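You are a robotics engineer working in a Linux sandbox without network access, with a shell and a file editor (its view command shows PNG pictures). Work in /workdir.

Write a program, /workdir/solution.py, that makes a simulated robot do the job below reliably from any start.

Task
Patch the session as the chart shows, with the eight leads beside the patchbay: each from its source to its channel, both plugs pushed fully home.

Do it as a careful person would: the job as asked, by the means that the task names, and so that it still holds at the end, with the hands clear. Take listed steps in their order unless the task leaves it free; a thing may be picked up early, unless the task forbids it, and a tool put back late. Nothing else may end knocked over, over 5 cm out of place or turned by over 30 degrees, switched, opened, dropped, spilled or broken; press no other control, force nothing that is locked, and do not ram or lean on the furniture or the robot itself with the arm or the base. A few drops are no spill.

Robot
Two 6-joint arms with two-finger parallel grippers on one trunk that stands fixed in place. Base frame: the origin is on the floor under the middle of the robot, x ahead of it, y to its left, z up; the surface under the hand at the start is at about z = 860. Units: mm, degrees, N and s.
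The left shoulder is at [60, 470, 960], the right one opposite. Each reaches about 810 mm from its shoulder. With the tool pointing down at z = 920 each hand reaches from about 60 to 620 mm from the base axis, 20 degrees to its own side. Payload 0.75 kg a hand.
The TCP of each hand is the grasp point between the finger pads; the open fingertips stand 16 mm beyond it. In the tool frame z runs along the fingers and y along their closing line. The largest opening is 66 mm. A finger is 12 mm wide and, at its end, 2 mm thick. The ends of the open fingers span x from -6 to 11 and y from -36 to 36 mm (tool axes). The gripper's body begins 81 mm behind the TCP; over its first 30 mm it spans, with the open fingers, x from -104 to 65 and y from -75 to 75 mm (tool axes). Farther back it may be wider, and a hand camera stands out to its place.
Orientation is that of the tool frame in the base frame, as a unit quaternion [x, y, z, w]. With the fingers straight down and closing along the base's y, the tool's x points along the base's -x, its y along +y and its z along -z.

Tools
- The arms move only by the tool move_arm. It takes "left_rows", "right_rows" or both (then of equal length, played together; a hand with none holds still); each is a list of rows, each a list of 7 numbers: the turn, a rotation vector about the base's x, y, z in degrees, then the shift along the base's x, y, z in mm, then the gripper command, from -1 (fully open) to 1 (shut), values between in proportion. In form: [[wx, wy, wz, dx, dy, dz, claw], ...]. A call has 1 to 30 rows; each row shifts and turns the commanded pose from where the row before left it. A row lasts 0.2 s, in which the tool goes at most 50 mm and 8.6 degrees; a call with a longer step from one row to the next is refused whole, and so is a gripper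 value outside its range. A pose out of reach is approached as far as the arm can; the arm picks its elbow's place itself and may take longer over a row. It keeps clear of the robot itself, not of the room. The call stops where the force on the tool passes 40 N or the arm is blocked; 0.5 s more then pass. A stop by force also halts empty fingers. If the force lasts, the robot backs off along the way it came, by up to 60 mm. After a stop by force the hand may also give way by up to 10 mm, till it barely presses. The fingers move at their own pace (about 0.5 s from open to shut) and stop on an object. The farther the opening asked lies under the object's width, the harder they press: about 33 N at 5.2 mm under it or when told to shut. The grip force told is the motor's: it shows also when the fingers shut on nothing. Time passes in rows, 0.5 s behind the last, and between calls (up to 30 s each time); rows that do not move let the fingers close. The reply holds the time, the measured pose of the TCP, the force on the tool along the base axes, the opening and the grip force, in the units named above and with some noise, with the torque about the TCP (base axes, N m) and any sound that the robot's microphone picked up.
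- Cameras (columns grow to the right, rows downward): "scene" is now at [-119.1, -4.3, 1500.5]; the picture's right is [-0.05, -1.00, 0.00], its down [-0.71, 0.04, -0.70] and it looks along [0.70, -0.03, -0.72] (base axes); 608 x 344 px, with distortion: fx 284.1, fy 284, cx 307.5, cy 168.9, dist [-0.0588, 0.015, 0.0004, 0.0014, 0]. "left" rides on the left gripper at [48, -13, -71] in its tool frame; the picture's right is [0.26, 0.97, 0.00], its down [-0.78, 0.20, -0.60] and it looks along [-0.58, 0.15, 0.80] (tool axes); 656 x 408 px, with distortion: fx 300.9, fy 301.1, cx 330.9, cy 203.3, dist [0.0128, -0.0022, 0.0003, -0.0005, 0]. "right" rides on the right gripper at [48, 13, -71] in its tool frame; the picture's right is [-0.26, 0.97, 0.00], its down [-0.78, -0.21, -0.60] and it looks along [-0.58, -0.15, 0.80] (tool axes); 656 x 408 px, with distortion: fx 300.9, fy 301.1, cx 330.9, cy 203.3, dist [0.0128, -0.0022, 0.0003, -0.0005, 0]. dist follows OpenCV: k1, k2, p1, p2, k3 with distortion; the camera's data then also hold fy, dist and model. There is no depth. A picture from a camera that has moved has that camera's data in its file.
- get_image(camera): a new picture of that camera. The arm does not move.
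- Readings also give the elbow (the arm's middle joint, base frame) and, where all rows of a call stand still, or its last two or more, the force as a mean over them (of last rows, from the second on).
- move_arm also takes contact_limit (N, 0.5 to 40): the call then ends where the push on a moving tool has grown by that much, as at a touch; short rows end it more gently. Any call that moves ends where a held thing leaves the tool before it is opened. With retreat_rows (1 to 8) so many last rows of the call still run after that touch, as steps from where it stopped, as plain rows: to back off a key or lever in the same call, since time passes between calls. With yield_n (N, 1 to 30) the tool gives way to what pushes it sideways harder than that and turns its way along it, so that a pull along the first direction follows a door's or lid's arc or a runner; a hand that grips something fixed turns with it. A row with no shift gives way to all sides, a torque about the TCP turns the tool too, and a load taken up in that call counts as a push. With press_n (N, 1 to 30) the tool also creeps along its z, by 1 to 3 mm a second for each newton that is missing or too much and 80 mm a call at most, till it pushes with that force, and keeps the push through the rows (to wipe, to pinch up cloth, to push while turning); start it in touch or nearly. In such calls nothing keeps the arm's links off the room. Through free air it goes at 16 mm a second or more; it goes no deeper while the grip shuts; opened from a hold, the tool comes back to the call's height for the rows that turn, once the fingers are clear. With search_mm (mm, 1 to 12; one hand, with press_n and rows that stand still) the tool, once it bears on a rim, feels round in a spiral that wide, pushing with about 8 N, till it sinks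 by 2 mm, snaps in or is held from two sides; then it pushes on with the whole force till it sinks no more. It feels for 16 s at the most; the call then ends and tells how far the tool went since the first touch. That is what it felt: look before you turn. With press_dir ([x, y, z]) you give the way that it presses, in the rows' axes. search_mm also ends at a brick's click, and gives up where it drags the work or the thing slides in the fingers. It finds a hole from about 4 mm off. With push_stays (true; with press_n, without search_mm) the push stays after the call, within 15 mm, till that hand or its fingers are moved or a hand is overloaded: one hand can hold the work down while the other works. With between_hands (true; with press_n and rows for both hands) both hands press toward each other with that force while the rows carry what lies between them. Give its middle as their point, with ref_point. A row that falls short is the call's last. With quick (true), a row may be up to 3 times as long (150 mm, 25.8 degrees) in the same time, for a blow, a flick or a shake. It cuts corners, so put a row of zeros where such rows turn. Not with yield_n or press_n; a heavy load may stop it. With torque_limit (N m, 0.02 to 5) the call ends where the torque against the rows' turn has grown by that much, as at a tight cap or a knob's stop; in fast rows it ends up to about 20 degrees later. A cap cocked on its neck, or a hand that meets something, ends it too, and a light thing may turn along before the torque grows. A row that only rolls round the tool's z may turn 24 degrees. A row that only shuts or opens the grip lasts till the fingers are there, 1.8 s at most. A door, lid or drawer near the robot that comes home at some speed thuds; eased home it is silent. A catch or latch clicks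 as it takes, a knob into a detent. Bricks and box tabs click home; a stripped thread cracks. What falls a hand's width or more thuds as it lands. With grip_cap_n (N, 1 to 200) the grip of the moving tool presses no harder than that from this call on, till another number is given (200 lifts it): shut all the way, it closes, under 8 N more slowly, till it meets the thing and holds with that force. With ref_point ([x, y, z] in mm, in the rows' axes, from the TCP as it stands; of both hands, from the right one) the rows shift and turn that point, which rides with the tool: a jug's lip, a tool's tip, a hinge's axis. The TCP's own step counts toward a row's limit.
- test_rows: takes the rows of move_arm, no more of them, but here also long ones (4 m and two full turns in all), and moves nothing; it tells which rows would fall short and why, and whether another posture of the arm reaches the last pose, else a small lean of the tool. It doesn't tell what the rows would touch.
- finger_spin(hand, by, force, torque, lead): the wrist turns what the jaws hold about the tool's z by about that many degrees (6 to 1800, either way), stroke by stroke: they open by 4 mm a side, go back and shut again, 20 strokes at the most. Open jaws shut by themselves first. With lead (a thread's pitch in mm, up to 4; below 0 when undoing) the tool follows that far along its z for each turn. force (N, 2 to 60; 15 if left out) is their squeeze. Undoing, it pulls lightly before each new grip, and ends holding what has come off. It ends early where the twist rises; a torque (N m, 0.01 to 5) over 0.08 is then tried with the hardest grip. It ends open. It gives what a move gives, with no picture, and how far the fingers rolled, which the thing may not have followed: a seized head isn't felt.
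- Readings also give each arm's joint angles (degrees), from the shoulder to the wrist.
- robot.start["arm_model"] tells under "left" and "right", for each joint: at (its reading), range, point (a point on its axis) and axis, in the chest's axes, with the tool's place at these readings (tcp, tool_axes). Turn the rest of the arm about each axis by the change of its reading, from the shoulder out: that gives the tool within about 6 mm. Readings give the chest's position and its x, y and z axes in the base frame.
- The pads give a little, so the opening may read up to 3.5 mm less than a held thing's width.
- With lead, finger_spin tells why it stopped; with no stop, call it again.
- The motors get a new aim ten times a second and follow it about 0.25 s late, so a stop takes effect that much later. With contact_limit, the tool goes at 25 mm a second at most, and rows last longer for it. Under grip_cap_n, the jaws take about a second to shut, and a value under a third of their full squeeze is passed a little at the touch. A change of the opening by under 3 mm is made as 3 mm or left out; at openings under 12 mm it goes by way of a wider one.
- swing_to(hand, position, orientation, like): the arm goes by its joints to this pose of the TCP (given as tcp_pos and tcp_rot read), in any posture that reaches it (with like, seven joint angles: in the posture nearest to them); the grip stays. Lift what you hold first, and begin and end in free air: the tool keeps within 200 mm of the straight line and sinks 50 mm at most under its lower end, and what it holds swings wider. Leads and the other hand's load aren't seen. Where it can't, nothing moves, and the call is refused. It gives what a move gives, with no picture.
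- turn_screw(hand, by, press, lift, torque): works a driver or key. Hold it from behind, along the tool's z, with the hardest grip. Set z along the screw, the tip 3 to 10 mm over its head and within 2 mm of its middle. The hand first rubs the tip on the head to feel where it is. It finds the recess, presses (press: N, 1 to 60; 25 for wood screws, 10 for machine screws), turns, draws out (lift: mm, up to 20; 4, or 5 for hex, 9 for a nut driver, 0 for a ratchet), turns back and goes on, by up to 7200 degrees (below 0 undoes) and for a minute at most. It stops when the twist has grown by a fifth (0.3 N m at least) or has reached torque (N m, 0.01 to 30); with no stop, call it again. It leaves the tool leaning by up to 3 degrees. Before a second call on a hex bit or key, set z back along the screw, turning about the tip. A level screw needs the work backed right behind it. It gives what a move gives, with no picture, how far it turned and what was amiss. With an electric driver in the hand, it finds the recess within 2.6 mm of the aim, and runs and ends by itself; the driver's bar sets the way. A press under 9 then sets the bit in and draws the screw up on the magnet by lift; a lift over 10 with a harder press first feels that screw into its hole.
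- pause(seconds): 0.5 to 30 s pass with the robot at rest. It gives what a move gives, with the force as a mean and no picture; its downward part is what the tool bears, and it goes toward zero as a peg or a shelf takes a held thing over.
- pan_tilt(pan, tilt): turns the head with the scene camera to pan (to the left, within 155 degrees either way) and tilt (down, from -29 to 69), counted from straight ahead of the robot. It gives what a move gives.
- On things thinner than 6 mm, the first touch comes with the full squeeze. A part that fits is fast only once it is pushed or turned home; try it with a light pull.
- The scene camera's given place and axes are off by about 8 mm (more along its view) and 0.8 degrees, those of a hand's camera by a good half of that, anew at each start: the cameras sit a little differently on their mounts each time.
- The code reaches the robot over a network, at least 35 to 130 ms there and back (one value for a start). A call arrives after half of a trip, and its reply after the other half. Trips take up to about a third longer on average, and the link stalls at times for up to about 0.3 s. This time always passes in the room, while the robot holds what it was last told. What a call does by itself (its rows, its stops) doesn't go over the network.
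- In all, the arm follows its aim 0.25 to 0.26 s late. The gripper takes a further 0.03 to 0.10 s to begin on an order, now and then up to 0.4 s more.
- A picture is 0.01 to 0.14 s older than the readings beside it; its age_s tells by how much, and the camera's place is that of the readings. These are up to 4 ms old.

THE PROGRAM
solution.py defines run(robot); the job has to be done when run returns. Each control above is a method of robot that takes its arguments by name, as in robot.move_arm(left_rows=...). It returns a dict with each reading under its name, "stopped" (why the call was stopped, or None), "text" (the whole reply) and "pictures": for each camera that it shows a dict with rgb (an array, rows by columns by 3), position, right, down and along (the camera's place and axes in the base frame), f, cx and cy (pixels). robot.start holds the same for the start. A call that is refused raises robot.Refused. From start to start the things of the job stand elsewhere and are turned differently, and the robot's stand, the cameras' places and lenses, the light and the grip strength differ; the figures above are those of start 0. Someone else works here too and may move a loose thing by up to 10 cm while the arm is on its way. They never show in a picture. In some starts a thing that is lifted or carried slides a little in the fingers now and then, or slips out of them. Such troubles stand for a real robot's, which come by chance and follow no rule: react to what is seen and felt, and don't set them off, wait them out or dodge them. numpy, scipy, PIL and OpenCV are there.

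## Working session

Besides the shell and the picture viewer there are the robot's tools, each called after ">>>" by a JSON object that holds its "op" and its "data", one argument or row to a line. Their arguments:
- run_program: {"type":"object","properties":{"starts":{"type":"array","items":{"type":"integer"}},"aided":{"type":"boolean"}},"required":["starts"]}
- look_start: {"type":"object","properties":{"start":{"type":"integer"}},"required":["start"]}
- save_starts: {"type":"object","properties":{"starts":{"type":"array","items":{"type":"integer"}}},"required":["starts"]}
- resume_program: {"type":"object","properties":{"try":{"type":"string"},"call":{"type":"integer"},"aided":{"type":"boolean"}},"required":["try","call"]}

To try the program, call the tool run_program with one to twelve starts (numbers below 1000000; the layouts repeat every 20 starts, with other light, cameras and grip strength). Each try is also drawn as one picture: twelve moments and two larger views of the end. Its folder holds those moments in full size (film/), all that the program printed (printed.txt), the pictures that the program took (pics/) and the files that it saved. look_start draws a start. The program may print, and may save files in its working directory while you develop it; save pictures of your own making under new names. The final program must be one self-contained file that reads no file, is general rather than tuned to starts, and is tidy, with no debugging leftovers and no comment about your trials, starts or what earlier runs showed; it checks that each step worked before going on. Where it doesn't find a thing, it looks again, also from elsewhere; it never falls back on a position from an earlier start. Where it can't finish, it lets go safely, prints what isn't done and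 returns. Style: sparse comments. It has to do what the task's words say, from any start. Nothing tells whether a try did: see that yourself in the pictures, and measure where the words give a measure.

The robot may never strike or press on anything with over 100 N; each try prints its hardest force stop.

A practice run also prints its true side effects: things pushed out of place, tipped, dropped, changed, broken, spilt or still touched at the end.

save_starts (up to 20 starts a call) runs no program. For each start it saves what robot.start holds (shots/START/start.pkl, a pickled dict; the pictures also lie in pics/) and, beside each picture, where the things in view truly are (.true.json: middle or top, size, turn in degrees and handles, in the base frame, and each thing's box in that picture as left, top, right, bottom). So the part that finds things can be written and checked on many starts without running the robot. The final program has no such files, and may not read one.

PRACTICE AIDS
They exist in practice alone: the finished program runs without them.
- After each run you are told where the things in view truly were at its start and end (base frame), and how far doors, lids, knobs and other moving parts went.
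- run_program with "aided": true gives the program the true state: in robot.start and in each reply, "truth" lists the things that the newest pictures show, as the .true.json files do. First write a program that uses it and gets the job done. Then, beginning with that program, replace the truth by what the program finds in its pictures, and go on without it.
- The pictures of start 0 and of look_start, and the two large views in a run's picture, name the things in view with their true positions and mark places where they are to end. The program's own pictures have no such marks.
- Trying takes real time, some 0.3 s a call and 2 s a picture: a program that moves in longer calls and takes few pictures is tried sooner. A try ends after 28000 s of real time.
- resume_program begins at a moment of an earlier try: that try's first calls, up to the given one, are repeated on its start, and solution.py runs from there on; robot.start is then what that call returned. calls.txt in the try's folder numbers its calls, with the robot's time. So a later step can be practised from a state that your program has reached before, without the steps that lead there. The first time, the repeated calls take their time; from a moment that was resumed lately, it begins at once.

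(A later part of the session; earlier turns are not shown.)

```bash
cd /workdir && ls -la . src runs | head -100 && cat mk.py && cat src/p0_head.py src/p1_bay.py
```

```text
.:
total 12312
drwxr-xr-x  9 agent agent     4096 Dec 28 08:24 .
drwxr-xr-x 22 root  root      4096 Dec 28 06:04 ..
-rw-r--r--  1 agent agent 12386846 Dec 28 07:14 col.pkl
-rw-r--r--  1 agent agent      834 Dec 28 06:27 crop.py
-rw-r--r--  1 agent agent     4586 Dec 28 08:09 d_tail.py
-rw-r--r--  1 agent agent     2038 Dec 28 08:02 dev.py
-rw-r--r--  1 agent agent     1757 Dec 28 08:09 e.py
-rw-r--r--  1 agent agent     3110 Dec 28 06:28 geo.py
-rw-r--r--  1 agent agent     2107 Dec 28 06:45 kin.py
-rw-r--r--  1 agent agent      752 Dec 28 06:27 mg.py
-rw-r--r--  1 agent agent      430 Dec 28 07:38 mk.py
-rw-r--r--  1 agent agent      634 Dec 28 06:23 mont.py
drwxr-xr-x  2 agent agent     4096 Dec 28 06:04 pics
-rw-r--r--  1 agent agent    14475 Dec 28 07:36 reg.pkl
drwxr-xr-x 37 agent agent     4096 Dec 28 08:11 runs
-rw-r--r--  1 agent agent      515 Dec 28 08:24 sh.py
drwxr-xr-x 22 agent agent     4096 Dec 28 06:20 shots
-rw-r--r--  1 agent agent    48619 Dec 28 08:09 solution.py
drwxr-xr-x  2 agent agent     4096 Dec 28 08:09 src
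drwxr-xr-x  2 agent agent     4096 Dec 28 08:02 src_old
drwxr-xr-x  3 agent agent     4096 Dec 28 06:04 start0
-rw-r--r--  1 agent agent     1322 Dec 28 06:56 t1.py
-rw-r--r--  1 agent agent     1315 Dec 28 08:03 t10.py
-rw-r--r--  1 agent agent      497 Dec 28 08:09 t11.py
-rw-r--r--  1 agent agent      744 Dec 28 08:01 t12.py
-rw-r--r--  1 agent agent      805 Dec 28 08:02 t13.py
-rw-r--r--  1 agent agent     3077 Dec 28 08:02 t14.py
-rw-r--r--  1 agent agent     1273 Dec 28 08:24 t15.py
-rw-r--r--  1 agent agent     2122 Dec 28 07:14 t2.py
-rw-r--r--  1 agent agent      973 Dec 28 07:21 t3.py
-rw-r--r--  1 agent agent      552 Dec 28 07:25 t4.py
-rw-r--r--  1 agent agent     1768 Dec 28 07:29 t5.py
-rw-r--r--  1 agent agent      807 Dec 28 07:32 t6.py
-rw-r--r--  1 agent agent      862 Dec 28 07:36 t7.py
-rw-r--r--  1 agent agent      935 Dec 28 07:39 t8.py
-rw-r--r--  1 agent agent      502 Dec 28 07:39 t9.py
-rw-r--r--  1 agent agent      533 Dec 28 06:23 tr.py
drwxr-xr-x  2 agent agent     4096 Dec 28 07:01 v
-rw-r--r--  1 agent agent     3482 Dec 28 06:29 xlib.py

runs:
total 148
drwxr-xr-x 37 agent agent 4096 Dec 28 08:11 .
drwxr-xr-x  9 agent agent 4096 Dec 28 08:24 ..
drwxr-xr-x  3 agent agent 4096 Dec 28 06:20 002_start1
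drwxr-xr-x  4 agent agent 4096 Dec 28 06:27 003_start0
drwxr-xr-x  5 agent agent 4096 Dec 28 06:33 004_start0
drwxr-xr-x  5 agent agent 4096 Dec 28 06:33 004_start20
drwxr-xr-x  5 agent agent 4096 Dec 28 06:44 005_start0
drwxr-xr-x  5 agent agent 4096 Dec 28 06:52 006_start0
drwxr-xr-x  5 agent agent 4096 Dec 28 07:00 007_start1
drwxr-xr-x  5 agent agent 4096 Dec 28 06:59 007_start14
drwxr-xr-x  5 agent agent 4096 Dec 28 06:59 007_start16
drwxr-xr-x  5 agent agent 4096 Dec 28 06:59 007_start17
drwxr-xr-x  5 agent agent 4096 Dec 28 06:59 007_start18
drwxr-xr-x  5 agent agent 4096 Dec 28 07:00 007_start19
drwxr-xr-x  5 agent agent 4096 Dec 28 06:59 007_start3
drwxr-xr-x  5 agent agent 4096 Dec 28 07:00 007_start4
drwxr-xr-x  5 agent agent 4096 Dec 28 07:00 007_start6
drwxr-xr-x  5 agent agent 4096 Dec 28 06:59 007_start7
drwxr-xr-x  5 agent agent 4096 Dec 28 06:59 007_start8
drwxr-xr-x  5 agent agent 4096 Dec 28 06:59 007_start9
drwxr-xr-x  5 agent agent 4096 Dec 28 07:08 008_start0
drwxr-xr-x  5 agent agent 4096 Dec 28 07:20 009_start0
drwxr-xr-x  5 agent agent 4096 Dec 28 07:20 009_start1
drwxr-xr-x  5 agent agent 4096 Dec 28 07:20 009_start3
drwxr-xr-x  5 agent agent 4096 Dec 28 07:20 009_start8
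drwxr-xr-x  5 agent agent 4096 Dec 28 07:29 010_start0
drwxr-xr-x  5 agent agent 4096 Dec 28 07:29 010_start1
drwxr-xr-x  5 agent agent 4096 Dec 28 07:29 010_start12
drwxr-xr-x  5 agent agent 4096 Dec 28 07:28 010_start17
drwxr-xr-x  5 agent agent 4096 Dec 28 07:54 011_start0
drwxr-xr-x  5 agent agent 4096 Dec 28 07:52 011_start1
drwxr-xr-x  5 agent agent 4096 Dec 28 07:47 011_start12
drwxr-xr-x  5 agent agent 4096 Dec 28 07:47 011_start3
drwxr-xr-x  5 agent agent 4096 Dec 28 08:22 012_start0
drwxr-xr-x  5 agent agent 4096 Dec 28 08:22 012_start1
drwxr-xr-x  5 agent agent 4096 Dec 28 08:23 012_start12
drwxr-xr-x  5 agent agent 4096 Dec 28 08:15 012_start3

src:
total 60
drwxr-xr-x 2 agent agent  4096 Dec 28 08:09 .
drwxr-xr-x 9 agent agent  4096 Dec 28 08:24 ..
-rw-r--r-- 1 agent agent  3450 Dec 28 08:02 p0_head.py
-rw-r--r-- 1 agent agent  5683 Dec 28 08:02 p1_bay.py
-rw-r--r-- 1 agent agent  2937 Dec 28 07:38 p2_kin.py
-rw-r--r-- 1 agent agent 12146 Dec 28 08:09 p3_see.py
-rw-r--r-- 1 agent agent  8268 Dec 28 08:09 p4_hand.py
-rw-r--r-- 1 agent agent  9790 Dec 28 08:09 p5_job.py
import sys, glob
# mk.py [tail files]: with tails a development build, without the clean one
src=''.join(open(f).read() for f in sorted(glob.glob('/workdir/src/p*.py')))
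if len(sys.argv)>1: src+=''.join('\n'+open(f).read() for f in ['/workdir/d_tail.py']+sys.argv[1:] if f!='dev')
else: src=''.join(l for l in src.splitlines(True) if '#DEV' not in l)
open('/workdir/solution.py','w').write(src); compile(src,'solution.py','exec')
"""Patches eight leads into a desk patchbay as its chart shows."""
from collections import namedtuple
from copy import copy
from itertools import product

import cv2
import numpy as np
from scipy.optimize import least_squares
from scipy.spatial.transform import Rotation

UP = np.array([0.0, 0.0, 1.0])


def unit(v):
    return np.asarray(v, float) / np.linalg.norm(v, axis=-1, keepdims=True)


def turn(vector):
    return Rotation.from_rotvec(vector).as_matrix()


def turn_of(matrix):
    return Rotation.from_matrix(matrix).as_rotvec()


def about_z(degrees):
    return turn(UP * np.radians(degrees))


def heading(v):
    return float(np.degrees(np.arctan2(v[1], v[0])))


def wrap(degrees):
    return (degrees + 180.0) % 360.0 - 180.0


class View:
    """A picture, freed of distortion, with the place and axes of its camera in some frame."""

    def __init__(self, picture, white=(0.0, 0.0)):
        self.picture = picture  #DEV
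        self.lens = np.array([[picture["f"], 0, picture["cx"]], [0, picture.get("fy", picture["f"]), picture["cy"]], [0, 0, 1]])
        self.size = picture["rgb"].shape[1::-1]
        maps = cv2.initUndistortRectifyMap(self.lens, np.array(picture.get("dist", np.zeros(5)), float), None,
                                           self.lens, self.size, cv2.CV_32FC1)
        self.rgb = cv2.remap(picture["rgb"], *maps, cv2.INTER_CUBIC, borderMode=cv2.BORDER_REPLICATE)
        self.logs = np.log(cv2.GaussianBlur(self.rgb.astype(np.float32), (0, 0), 0.6) + 8)
        self.chroma = self.logs[..., [0, 2]] - self.logs[..., [1]] - np.float32(white)
        self.place = np.array(picture["position"], float)
        self.axes = Rotation.from_matrix(np.array([picture["right"], picture["down"], picture["along"]], float).T).as_matrix()

    def at(self, place, axes):
        view = copy(self)
        view.place, view.axes = place, axes
        return view

    def within(self, origin, axes):
        return self.at(axes.T @ (self.place - origin), axes.T @ self.axes)

    def project(self, points):
        rays = (np.asarray(points, float) - self.place) @ (self.axes @ self.lens.T)
        return rays[..., :2] / np.maximum(rays[..., 2:], 1.0)

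    def ray(self, pixel):
        return unit(self.axes @ np.linalg.solve(self.lens, [*pixel, 1.0]))

    def shows(self, pixels, margin=1):
        return np.all((pixels >= margin) & (pixels <= np.array(self.size) - 1 - margin), -1)

    def sample(self, image, points):
        """Values of the image at a 2-D array of points; zero where they are out of view."""
        return cv2.remap(image, self.project(points).astype(np.float32), None, cv2.INTER_LINEAR)


def grid(origin, first, second, half_first, half_second, step):
    a = np.arange(-round(half_first / step), round(half_first / step) + 1) * step
    b = np.arange(-round(half_second / step), round(half_second / step) + 1) * step
    return np.asarray(origin, float) + a[:, None, None] * np.asarray(first) + b[None, :, None] * np.asarray(second)


def peak(score):
    """Row and column of the highest value, to a fraction of a cell."""
    i, j = np.unravel_index(np.argmax(score), score.shape)
    place = [float(i), float(j)]
    for axis, (line, k) in enumerate(((score[:, j], i), (score[i], j))):
        if 0 < k < len(line) - 1:
            place[axis] += 0.5 * (line[k - 1] - line[k + 1]) / min(line[k - 1] - 2 * line[k] + line[k + 1], -1e-6)
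    return np.array(place), float(score[i, j])


# The patchbay, in its own frame: origin amid the jacks on the panel, x to the back, y to the left.
PITCH, ROW, BAY_HALF, BAY_HEIGHT = 38.0, 30.0, np.array([70.0, 175.0]), 50.0
LABEL_ROWS, LABEL_HALF, NUT_TOP = ((45.85, 63.15), (-64.55, -44.75)), 18.0, 0.3
EX, EY = np.array([1.0, 0.0, 0.0]), np.array([0.0, 1.0, 0.0])


def jack(row, number):
    return np.array([ROW if row == "source" else -ROW, (4.5 - number) * PITCH, NUT_TOP])


def panel_drawing(points, soft):
    """Brightness of the panel at these points, with edges blurred over `soft` mm."""
    x, y = points[..., 0], points[..., 1]

    def inside(depth):
        return np.clip(0.5 + depth / soft, 0, 1)

    across = (y + 4 * PITCH) % PITCH - PITCH / 2
    in_row = inside(4 * PITCH - np.abs(y))
    label = sum(inside(x - low) * inside(high - x) for low, high in LABEL_ROWS) * inside(LABEL_HALF - np.abs(across))
    along = np.abs(x) - ROW
    hexagon = np.maximum(np.abs(across), 0.5 * np.abs(across) + 0.866 * np.abs(along))
    nut = inside(7.0 - hexagon) * inside(np.hypot(along, across) - 3.8)
    return ((label + 0.6 * nut) * in_row).astype(np.float32)


def panel_marks():
    """Points of the panel that can be matched, each with the half size of its patch."""
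    marks = [(jack(row, n), 9.5, 9.5) for row in ("source", "channel") for n in range(1, 9)]
    for low, high in LABEL_ROWS:
        for k in range(-4, 5):
            marks += [(np.array([x, k * PITCH, 0.0]), 4.0, 5.0) for x in (low, high)]
    return marks


def find_bay(view, height):
    """Origin and heading of the patchbay in a distant view, with the quality of the match."""
    step, best = 3.0, (None, 0.0, -1.0)
    drawing = panel_drawing(grid([0, 0, 0], EX, EY, 69, 165, step), 6.0)
    middle = np.array([380.0, 0.0, height])
    for yaw in range(-20, 21, 2):
        axes = about_z(yaw)
        image = view.sample(view.rgb.min(2).astype(np.float32), grid(middle, axes[:, 0], axes[:, 1], 300, 540, step))
        score = cv2.matchTemplate(image, drawing, cv2.TM_CCOEFF_NORMED)
        place, quality = peak(score)
        if quality > best[2]:
            offset = (place - (np.array(score.shape) - 1) / 2) * step
            best = (middle + axes[:, :2] @ offset, float(yaw), quality)
    return best


def match_marks(view, grey, reach, step):
    """Correlation map of each mark that the view shows, over shifts of up to `reach` mm."""
    maps = []
    for point, half_x, half_y in panel_marks():
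        sight = point - view.place
        distance = np.linalg.norm(sight)
        corners = point + np.array([[a * half_x, b * half_y, 0] for a in (-1, 1) for b in (-1, 1)])
        if not view.shows(view.project(corners)).all() or -sight[2] < 0.25 * distance:
            continue
        soft = max(2 * step, 2.0 * distance / view.lens[0, 0])
        patch = panel_drawing(grid(point, EX, EY, half_x, half_y, step), soft)
        cells = (np.array(patch.shape) - 1) // 2 + round(reach / step)
        image = view.sample(grey, grid(point, EX, EY, cells[0] * step, cells[1] * step, step))
        contrast = cv2.matchTemplate(image, patch - patch.mean(), cv2.TM_CCORR) / (patch.var() * patch.size)
        maps.append((point, cv2.matchTemplate(image, patch, cv2.TM_CCOEFF_NORMED) * np.clip(contrast / 25, 0, 1)))
    return maps


def nudged(view, nudge):
    return view.at(view.place + nudge[:3], turn(nudge[3:]) @ view.axes)


def register(view, doubt, nudge, reach):
    """Fits the nudge that puts the panel's marks on a view. Returns it, its covariance, marks found and missed."""
    grey, weight = view.rgb.astype(np.float32).mean(2), np.linalg.cholesky(np.linalg.inv(doubt)).T
    maps = match_marks(nudged(view, nudge), grey, reach, 1.0)
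    if len(maps) < 3:
        return None
    votes = sum(cv2.dilate(np.clip(score, 0, 1) ** 3, np.ones((3, 3))) for _, score in maps)
    nudge = nudge - np.r_[peak(cv2.GaussianBlur(votes, (0, 0), 1.5))[0] - round(reach), 0, 0, 0, 0]
    for span, step in ((min(reach, 7.0), 0.5), (3.0, 0.5), (1.5, 0.25)):
        moved, points, pixels = nudged(view, nudge), [], []
        maps = match_marks(moved, grey, span, step)
        for point, score in maps:
            place, quality = peak(score)
            offset = place * step - span
            if quality > 0.68 and np.abs(offset).max() < span - step:
                points.append(point)
                pixels.append(moved.project(point + np.r_[offset, 0]))
        if len(points) < 3:
            return None

        def errors(x):
            miss = (nudged(view, x).project(points) - pixels) / 0.8
            size = np.linalg.norm(miss, axis=1, keepdims=True) + 1e-9
            return np.r_[(miss * np.sqrt(4 * np.log1p(size ** 2 / 4)) / size).ravel(), weight @ x]

        fit = least_squares(errors, nudge, x_scale=np.sqrt(np.diag(doubt)), max_nfev=30)
        nudge = fit.x
    found = int((np.linalg.norm(nudged(view, nudge).project(points) - pixels, axis=1) < 2.0).sum())
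    if found < 3 or np.sum((weight @ nudge) ** 2) > 16 + 2 * found:
        return None
    return nudge, np.linalg.inv(fit.jac.T @ fit.jac), found, len(maps) - found


def register_anew(view, doubt):
    """Like register, where the view may be off by more than one jack."""
    def best(fits):
        return max(filter(None, fits), key=lambda fit: fit[2] - 0.5 * fit[3], default=None)

    fit = None
    for nudge in [np.zeros(6), *np.random.default_rng(0).multivariate_normal(np.zeros(6), 1.5 * doubt, 80)]:
        fit = best([fit, register(view, doubt, nudge, 16.0)])
        if fit and fit[2] >= 25:
            return best(register(view, doubt, fit[0] + np.r_[EY * PITCH * k, 0, 0, 0], 7.0) for k in (0, -1, 1))
    return None
```

```bash
cd /workdir && cat src/p2_kin.py src/p3_see.py
```

```text
JOINTS = [0, 1, 3, 4, 5, 6]


class Chain:
    """Kinematics of one arm, in the base frame."""

    def __init__(self, model, chest, chest_axes):
        frame = np.array(chest_axes, float).T
        self.zero = np.radians(np.array(model["at"])[JOINTS])
        self.limits = np.radians(np.array(model["range"])[JOINTS])
        self.points = np.array(model["point"])[JOINTS] @ frame.T + chest
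        self.axes = [unit(frame @ axis) for axis in np.array(model["axis"])[JOINTS]]
        self.tcp = frame @ model["tcp"] + chest
        self.tool = Rotation.from_matrix(frame @ np.array(model["tool_axes"]).T).as_matrix()
        shoulder, elbow, _, wrist = self.points[1:5]
        self.wrist = self.tool.T @ (wrist - self.tcp)
        self.span = np.linalg.norm(elbow - shoulder) + np.linalg.norm(wrist - elbow) - 8

    def forward(self, joints):
        """Place and axes of the tool, and the Jacobian."""
        spin, shift, points, axes = np.eye(3), np.zeros(3), [], []
        for point, axis, angle in zip(self.points, self.axes, joints - self.zero):
            points.append(spin @ point + shift)
            axes.append(spin @ axis)
            step = cv2.Rodrigues(axis * angle)[0]
            shift = shift + spin @ (point - step @ point)
            spin = spin @ step
        place = spin @ self.tcp + shift
        return place, spin @ self.tool, np.vstack([np.cross(axes, place - np.array(points)).T, np.array(axes).T])

    def solve(self, place, axes, joints):
        """Joint angles for a pose, found from the given ones on, and how far they fall short in mm."""
        scale = np.array([1, 1, 1, 200, 200, 200])
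        for _ in range(40):
            now, now_axes, jacobian = self.forward(joints)
            miss = np.r_[place - now, turn_of(axes @ now_axes.T)] * scale
            if np.linalg.norm(miss) < 0.01:
                break
            jacobian = jacobian * scale[:, None]
            step = np.linalg.solve(jacobian.T @ jacobian + 25 * np.eye(6), jacobian.T @ miss)
            joints = joints + step * min(1, 0.4 / np.abs(step).max())
        return joints, float(np.linalg.norm(miss))

    def reach(self, place, axes, seed=None):
        """Joint angles for a pose, well within their ranges and with the wrist bent down, or None."""
        arm = place + axes @ self.wrist - self.points[1]
        if np.linalg.norm(arm) > self.span:
            return None
        if seed is None:
            waist = self.axes[0][2] * np.radians(heading(arm))
            seed = np.array([waist, 0.2, 1.3, 0.0, 1.3, 0.0])
            seed[5] = turn_of(axes @ self.forward(seed)[1].T) @ self.forward(seed)[2][3:, 5]
        joints, miss = self.solve(place, axes, seed)
        joints = np.radians(wrap(np.degrees(joints)))
        inside = np.all(np.abs(joints - self.limits.mean(1)) < np.diff(self.limits).ravel() / 2 - 0.07)
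        return joints if miss < 0.5 and inside and abs(joints[3]) < 1.5 else None


def mount_shift(views, gap):
    """How far the camera truly sits from its given place, from views of the open fingers in the tool's frame."""
    view, pixels = views[0], []
    image = np.log(np.max([v.rgb.max(2) for v in views], 0).astype(np.float32) + 20)
    corners = np.array([[11.0, -gap / 2, 16.0], [11.0, gap / 2, 16.0]])
    cells = np.stack(np.meshgrid(np.arange(-18, 19), np.arange(-18, 19)), -1)
    for corner, side in zip(corners, (-1, 1)):
        at, *rays = view.project(corner + np.array([[0, 0, 0], [-11, 0, 0], [19, side * 16, -61]]))
        wedge = np.ones(cells.shape[:2], np.float32)
        for edge, other in (rays, rays[::-1]):
            normal = unit([at[1] - edge[1], edge[0] - at[0]])
            wedge *= np.clip(0.5 + cells @ normal * np.sign(normal @ (other - at)) / 2, 0, 1)
        u, v = np.round(at).astype(int)
        place, match = peak(cv2.matchTemplate(image[v - 78:v + 79, u - 78:u + 79], -wedge, cv2.TM_CCOEFF_NORMED))
        if match < 0.75:
            return None
        pixels.append(np.array([u, v]) + place[::-1] - 60)
    fit = least_squares(lambda shift: (view.project(corners - shift) - pixels).ravel(), np.zeros(3))
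    return fit.x if np.linalg.norm(fit.fun) < 6 and np.linalg.norm(fit.x) < 25 else None


def white_of(view):
    """The colour cast of a camera, from the brightest of the nearly grey pixels."""
    grey = np.abs(view.chroma).max(2) < 0.35
    light = view.logs.mean(2)
    return np.median(view.chroma[grey & (light >= np.percentile(light[grey], 90))], 0)


# Log ratios red/green and blue/green of each lead's colour, less those of white.
TINTS = {"red": (1.0, -0.12), "orange": (0.59, -0.88), "yellow": (0.16, -1.15), "green": (-0.62, -0.47),
         "blue": (-0.35, 0.58), "purple": (0.41, 0.7), "pink": (0.52, 0.16), "white": (0.0, 0.0)}
# A plug, measured from the middle of its coloured body toward its tip.
TIP, COLLAR, BODY, BOOT = 50.0, 20.3, 14.0, -24.0
SHAFT_RADIUS, RADIUS, BOOT_RADII = 3.0, 7.0, (4.3, 2.8)
Plug = namedtuple("Plug", "middle axis quality", defaults=[1.0])


def likeness(view, colour):
    """How much each pixel looks like this lead, from 0 to 1."""
    tint = np.float32(TINTS[colour])
    if colour == "white":
        return np.exp(-(view.chroma ** 2).sum(2) / 0.06) * np.clip((view.logs.mean(2) - 4.0) / 0.7, 0, 1)
    strength = np.clip(view.chroma @ tint / (tint @ tint), 0.85, 1.2 if colour == "pink" else 1.8)
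    miss = ((view.chroma - strength[..., None] * tint) ** 2).sum(2)
    return np.exp(-miss / (0.075 * strength ** 2)) * np.clip((view.logs.max(2) - 3.0) / 0.5, 0, 1)


def edge_field(view, blur):
    """Per pixel, a vector of twice the angle of the gradient; its length is 1 on the crest of a clear edge."""
    image = cv2.GaussianBlur(np.dstack([view.logs.mean(2), view.chroma]), (0, 0), blur)
    dx, dy = (cv2.Scharr(image, -1, *order, scale=(blur + 0.8) / 13) for order in ((1, 0), (0, 1)))
    field = np.dstack([(dx * dx - dy * dy).sum(2), (2 * dx * dy).sum(2)])
    crest = cv2.dilate(np.linalg.norm(field, axis=2), np.ones((2 * round(blur) + 3,) * 2))
    return field / (crest + 0.15 ** 2)[..., None]


def plug_outline(from_behind, held):
    """Spots on a plug's edges (along it, across the sight, toward the eye), the way they run, and their weights."""
    def sides(weight, count, first, last):
        return [((along, k * radius, 0), (last[0] - first[0], k * (last[1] - first[1]), 0), weight / count / 2)
                for along, radius in np.linspace(first, last, count) for k in (-1, 1)]

    def arc(weight, along, radius, angles, near=1):
        return [((along, k * radius * np.sin(a), near * radius * np.cos(a)), (0, k * np.cos(a), -near * np.sin(a)),
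                 weight / len(angles) / 2) for a in angles for k in (-1, 1)]

    near = 1 if from_behind else -1
    edges = sides(2.0, 7, (COLLAR + 7, SHAFT_RADIUS), (TIP - 3, SHAFT_RADIUS))
    edges += sides(0.6, 2, (BODY + 2, RADIUS), (COLLAR - 1.5, RADIUS))
    edges += sides(0.8 if held else 2.5, 6, (3 - BODY, RADIUS), (BODY - 2, RADIUS))
    edges += sides(0.8, 3, (BOOT + 1, BOOT_RADII[1] + 0.15), (BOOT + 6, BOOT_RADII[1] + 0.9))
    edges += arc(0.8, TIP + 0.2, 0.8, (0.3,), near) + arc(0.8, COLLAR, RADIUS, (0.65, 0.95), near)
    edges += arc(1.5, BODY, RADIUS, (0.15, 0.5, 0.85)) + arc(0.8, -BODY, RADIUS, (0.75, 1.05), -near)
    edges += arc(1.0, -BODY, BOOT_RADII[0] if from_behind else RADIUS, (0.1, 0.35))
    edges += arc(0.5, BOOT, BOOT_RADII[1], (0.3,))
    spots, ways, weights = (np.float32(part) for part in zip(*edges))
    return np.vstack([spots, spots + 0.5 * unit(ways)]).astype(np.float32), weights / weights.sum()


class PlugMatcher:
    """Scores poses of a plug of one colour against a view. A pose is the middle followed by the axis."""

    def __init__(self, view, colour, held=False):
        self.view, self.colour, self.held = view, colour, held
        self.like, self.light = likeness(view, colour), view.logs.max(2)
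        self.fields = {blur: edge_field(view, blur) for blur in (2.0, 0.7)}
        self.outlines = np.array([plug_outline(behind, held)[0] for behind in (False, True)])
        self.weights = plug_outline(True, held)[1]

    def pixels(self, poses, spots):
        sight, axis = poses[:, :3] - self.view.place, unit(poses[:, 3:])
        side, camera = unit(np.cross(axis, sight)), self.view.axes @ self.view.lens.T
        frames = np.stack([axis, side, np.cross(axis, side)], 1) @ camera
        rays = np.float32(spots) @ np.float32(frames) + np.float32(sight @ camera)[:, None]
        return rays[..., :2] / np.maximum(rays[..., 2:], 1)

    def mean(self, image, poses, alongs, acrosses, radius):
        spots = [(s, a, np.sqrt(max(radius ** 2 - a * a, 0))) for s in alongs for a in acrosses]
        return cv2.remap(image, self.pixels(poses, spots), None, cv2.INTER_LINEAR).mean(1)

    def areas(self, poses):
        """How well the coloured body and the black boot fit, up to 1."""
        length = np.linspace(-11, 11, 5)
        body = self.mean(self.like, poses, length, (-4.5, 0, 4.5), RADIUS)
        around = self.mean(self.like, poses, length, (-9.5, 9.5), 0) + 0.4 * self.mean(self.like, poses, (-20,), (0,), 3.3)
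        if self.colour != "white":
            around += 0.4 * self.mean(self.like, poses, (17.5, 30), (-2, 2), 5)
        darker = (self.mean(self.light, poses, (-8, 8, 17), (-3, 3), RADIUS)
                  - self.mean(self.light, poses, (-19, -22), (0,), 3.3))
        return body * (0.6 + 0.4 * np.clip(darker / 0.7, -1, 1)) - 0.5 * around

    def edges(self, poses, blur=0.7):
        """How well the edges fit, up to 1."""
        behind = np.sum((poses[:, :3] - self.view.place) * poses[:, 3:], 1) > 0
        spots, ahead = np.split(self.pixels(poses, self.outlines[behind.astype(int)]), 2, 1)
        u, v = np.moveaxis(ahead - spots, 2, 0)
        field = cv2.remap(self.fields[blur], np.ascontiguousarray(spots), None, cv2.INTER_LINEAR)
        return (field[..., 0] * (v * v - u * u) - field[..., 1] * 2 * u * v) / (u * u + v * v + 1e-6) @ self.weights

    def fit(self, poses, cost):
        """The best plug found by differential evolution from these poses on; `cost` rates a pose's unlikeliness."""
        random = np.random.default_rng(0)
        scores = self.areas(poses) - cost(poses)
        poses = poses[np.argsort(-scores)[:200]]
        for blur, rounds in ((2.0, 14), (0.7, 22)):
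            def rate(poses):
                return self.edges(poses, blur) + 0.5 * self.areas(poses) - cost(poses)

            scores = rate(poses)
            for _ in range(rounds):
                best = poses[np.argsort(-scores)[random.integers(0, 25, len(poses))]]
                first, second = poses[random.integers(0, len(poses), (2, len(poses)))]
                step = random.uniform(0.1, 0.7, (len(poses), 1))
                trials = poses + random.uniform(0, 1.2, step.shape) * (best - poses) + step * (first - second)
                trials += random.normal(0, blur, poses.shape) * [0.08, 0.08, 0.08, 0.003, 0.003, 0.003]
                trials[:, 3:] = unit(trials[:, 3:])
                rated = rate(trials)
                poses, scores = np.where((rated > scores)[:, None], trials, poses), np.maximum(rated, scores)
        best = poses[[np.argmax(scores)]]
        shaft = 0 if self.colour == "white" else self.mean(self.like, best, (28, 34, 40, 46), (-1, 1), SHAFT_RADIUS)
        quality = self.edges(best) * np.clip(self.areas(best) / 0.4, 0, 1) * np.clip(1.2 - shaft, 0, 1)
        return Plug(best[0, :3], best[0, 3:], float(quality[0]))


def floor_at(points):
    return np.where(np.all(np.abs(np.asarray(points)[..., :2]) <= BAY_HALF, -1), 0.0, -BAY_HEIGHT)


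def height_over_floor(poses):
    """How far the lowest point of each plug is above the desk or the panel."""
    level = np.sqrt(np.clip(1 - poses[:, 5] ** 2, 0, 1))
    points = [(poses[:, :3] + along * poses[:, 3:], radius) for along, radius in
              ((TIP - 1, SHAFT_RADIUS), (COLLAR, RADIUS), (-BODY, RADIUS))]
    return np.min([point[:, 2] - radius * level - floor_at(point) for point, radius in points], 0)


def settled(plug, ray):
    """The plug slid along the line of sight onto the desk or the panel, if it is that close to lying there."""
    axis = unit(plug.axis * [1, 1, 0]) if abs(plug.axis[2]) < 0.08 else plug.axis
    height = height_over_floor(np.r_[plug.middle, axis][None])[0]
    if not -10 < height < 3 or ray[2] > -0.4:
        return plug
    return Plug(plug.middle - ray * height / ray[2], axis, plug.quality)


def loose_plugs(view, colour, around, within):
    """The plugs of a colour that a view shows within some distance of a point, best first."""
    def cost(poses):
        height = height_over_floor(poses)
        return 0.02 * np.clip(-2 - height, 0, 50) + 0.006 * np.clip(np.abs(height), 0, 12) + 0.3 * np.clip(poses[:, 5] - 0.05, 0, 0.4)

    matcher, random, plugs = PlugMatcher(view, colour), np.random.default_rng(0), []
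    solid = cv2.GaussianBlur(cv2.erode(matcher.like, np.ones((7, 7))), (0, 0), 4)
    spots = np.argwhere((solid == cv2.dilate(solid, np.ones((15, 15)))) & (solid > 0.1))
    for row, column in sorted(spots, key=lambda spot: -solid[tuple(spot)])[:30]:
        ray = view.ray((column, row))
        points = view.place + np.arange(55, 500, 2.0)[:, None] * ray
        above = np.logical_and.accumulate(points[:, 2] > floor_at(points) + 1)
        points = points[above & (points[:, 2] < 90) & (np.linalg.norm((points - around)[:, :2], axis=1) < within)]
        if not len(points) or any(np.linalg.norm(np.cross(plug.middle - view.place, ray)) < 13 for plug in plugs):
            continue
        middles = points[-1 - (len(points) * random.random(3000) ** 3).astype(int)] + random.normal(0, 3, (3000, 3))
        axes = unit(random.normal(0, 1, (3000, 3)) * [1, 1, 0.5])
        poses = np.c_[middles, axes]
        if np.max(matcher.areas(poses) - cost(poses)) > 0.3:
            plug = matcher.fit(poses, cost)
            if plug.quality > 0.3 and all(np.linalg.norm(plug.middle - other.middle) > 10 for other in plugs):
                plugs.append(settled(plug, ray))
    return sorted(plugs, key=lambda plug: -plug.quality)


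def hand_angle(plug):
    return float(np.degrees(np.arctan2(plug.axis[0], plug.axis[2])))


def held_plug(view, colour, expected, slide, swing):
    """The plug between the fingers, from a view in the tool's frame. It is expected within `slide` mm and `swing` degrees."""
    def cost(poses):
        moved = np.linalg.norm(poses[:, :3] - expected.middle, axis=1) / slide
        turned = np.degrees(np.linalg.norm(poses[:, 3:] - expected.axis, axis=1)) / swing
        return 0.02 * ((poses[:, 1] / 0.7) ** 2 + (poses[:, 4] / 0.03) ** 2) + 0.04 * np.log1p(moved ** 2 + turned ** 2)

    random = np.random.default_rng(0)
    angles = np.radians(hand_angle(expected) + random.normal(0, 2 * swing + 5, 4000))
    middles = expected.middle * [1, 0, 1] + random.normal(0, 1, (4000, 3)) * [slide + 3, 0.4, slide + 3]
    return PlugMatcher(view, colour, held=True).fit(np.c_[middles, np.sin(angles), 0 * angles, np.cos(angles)], cost)
```

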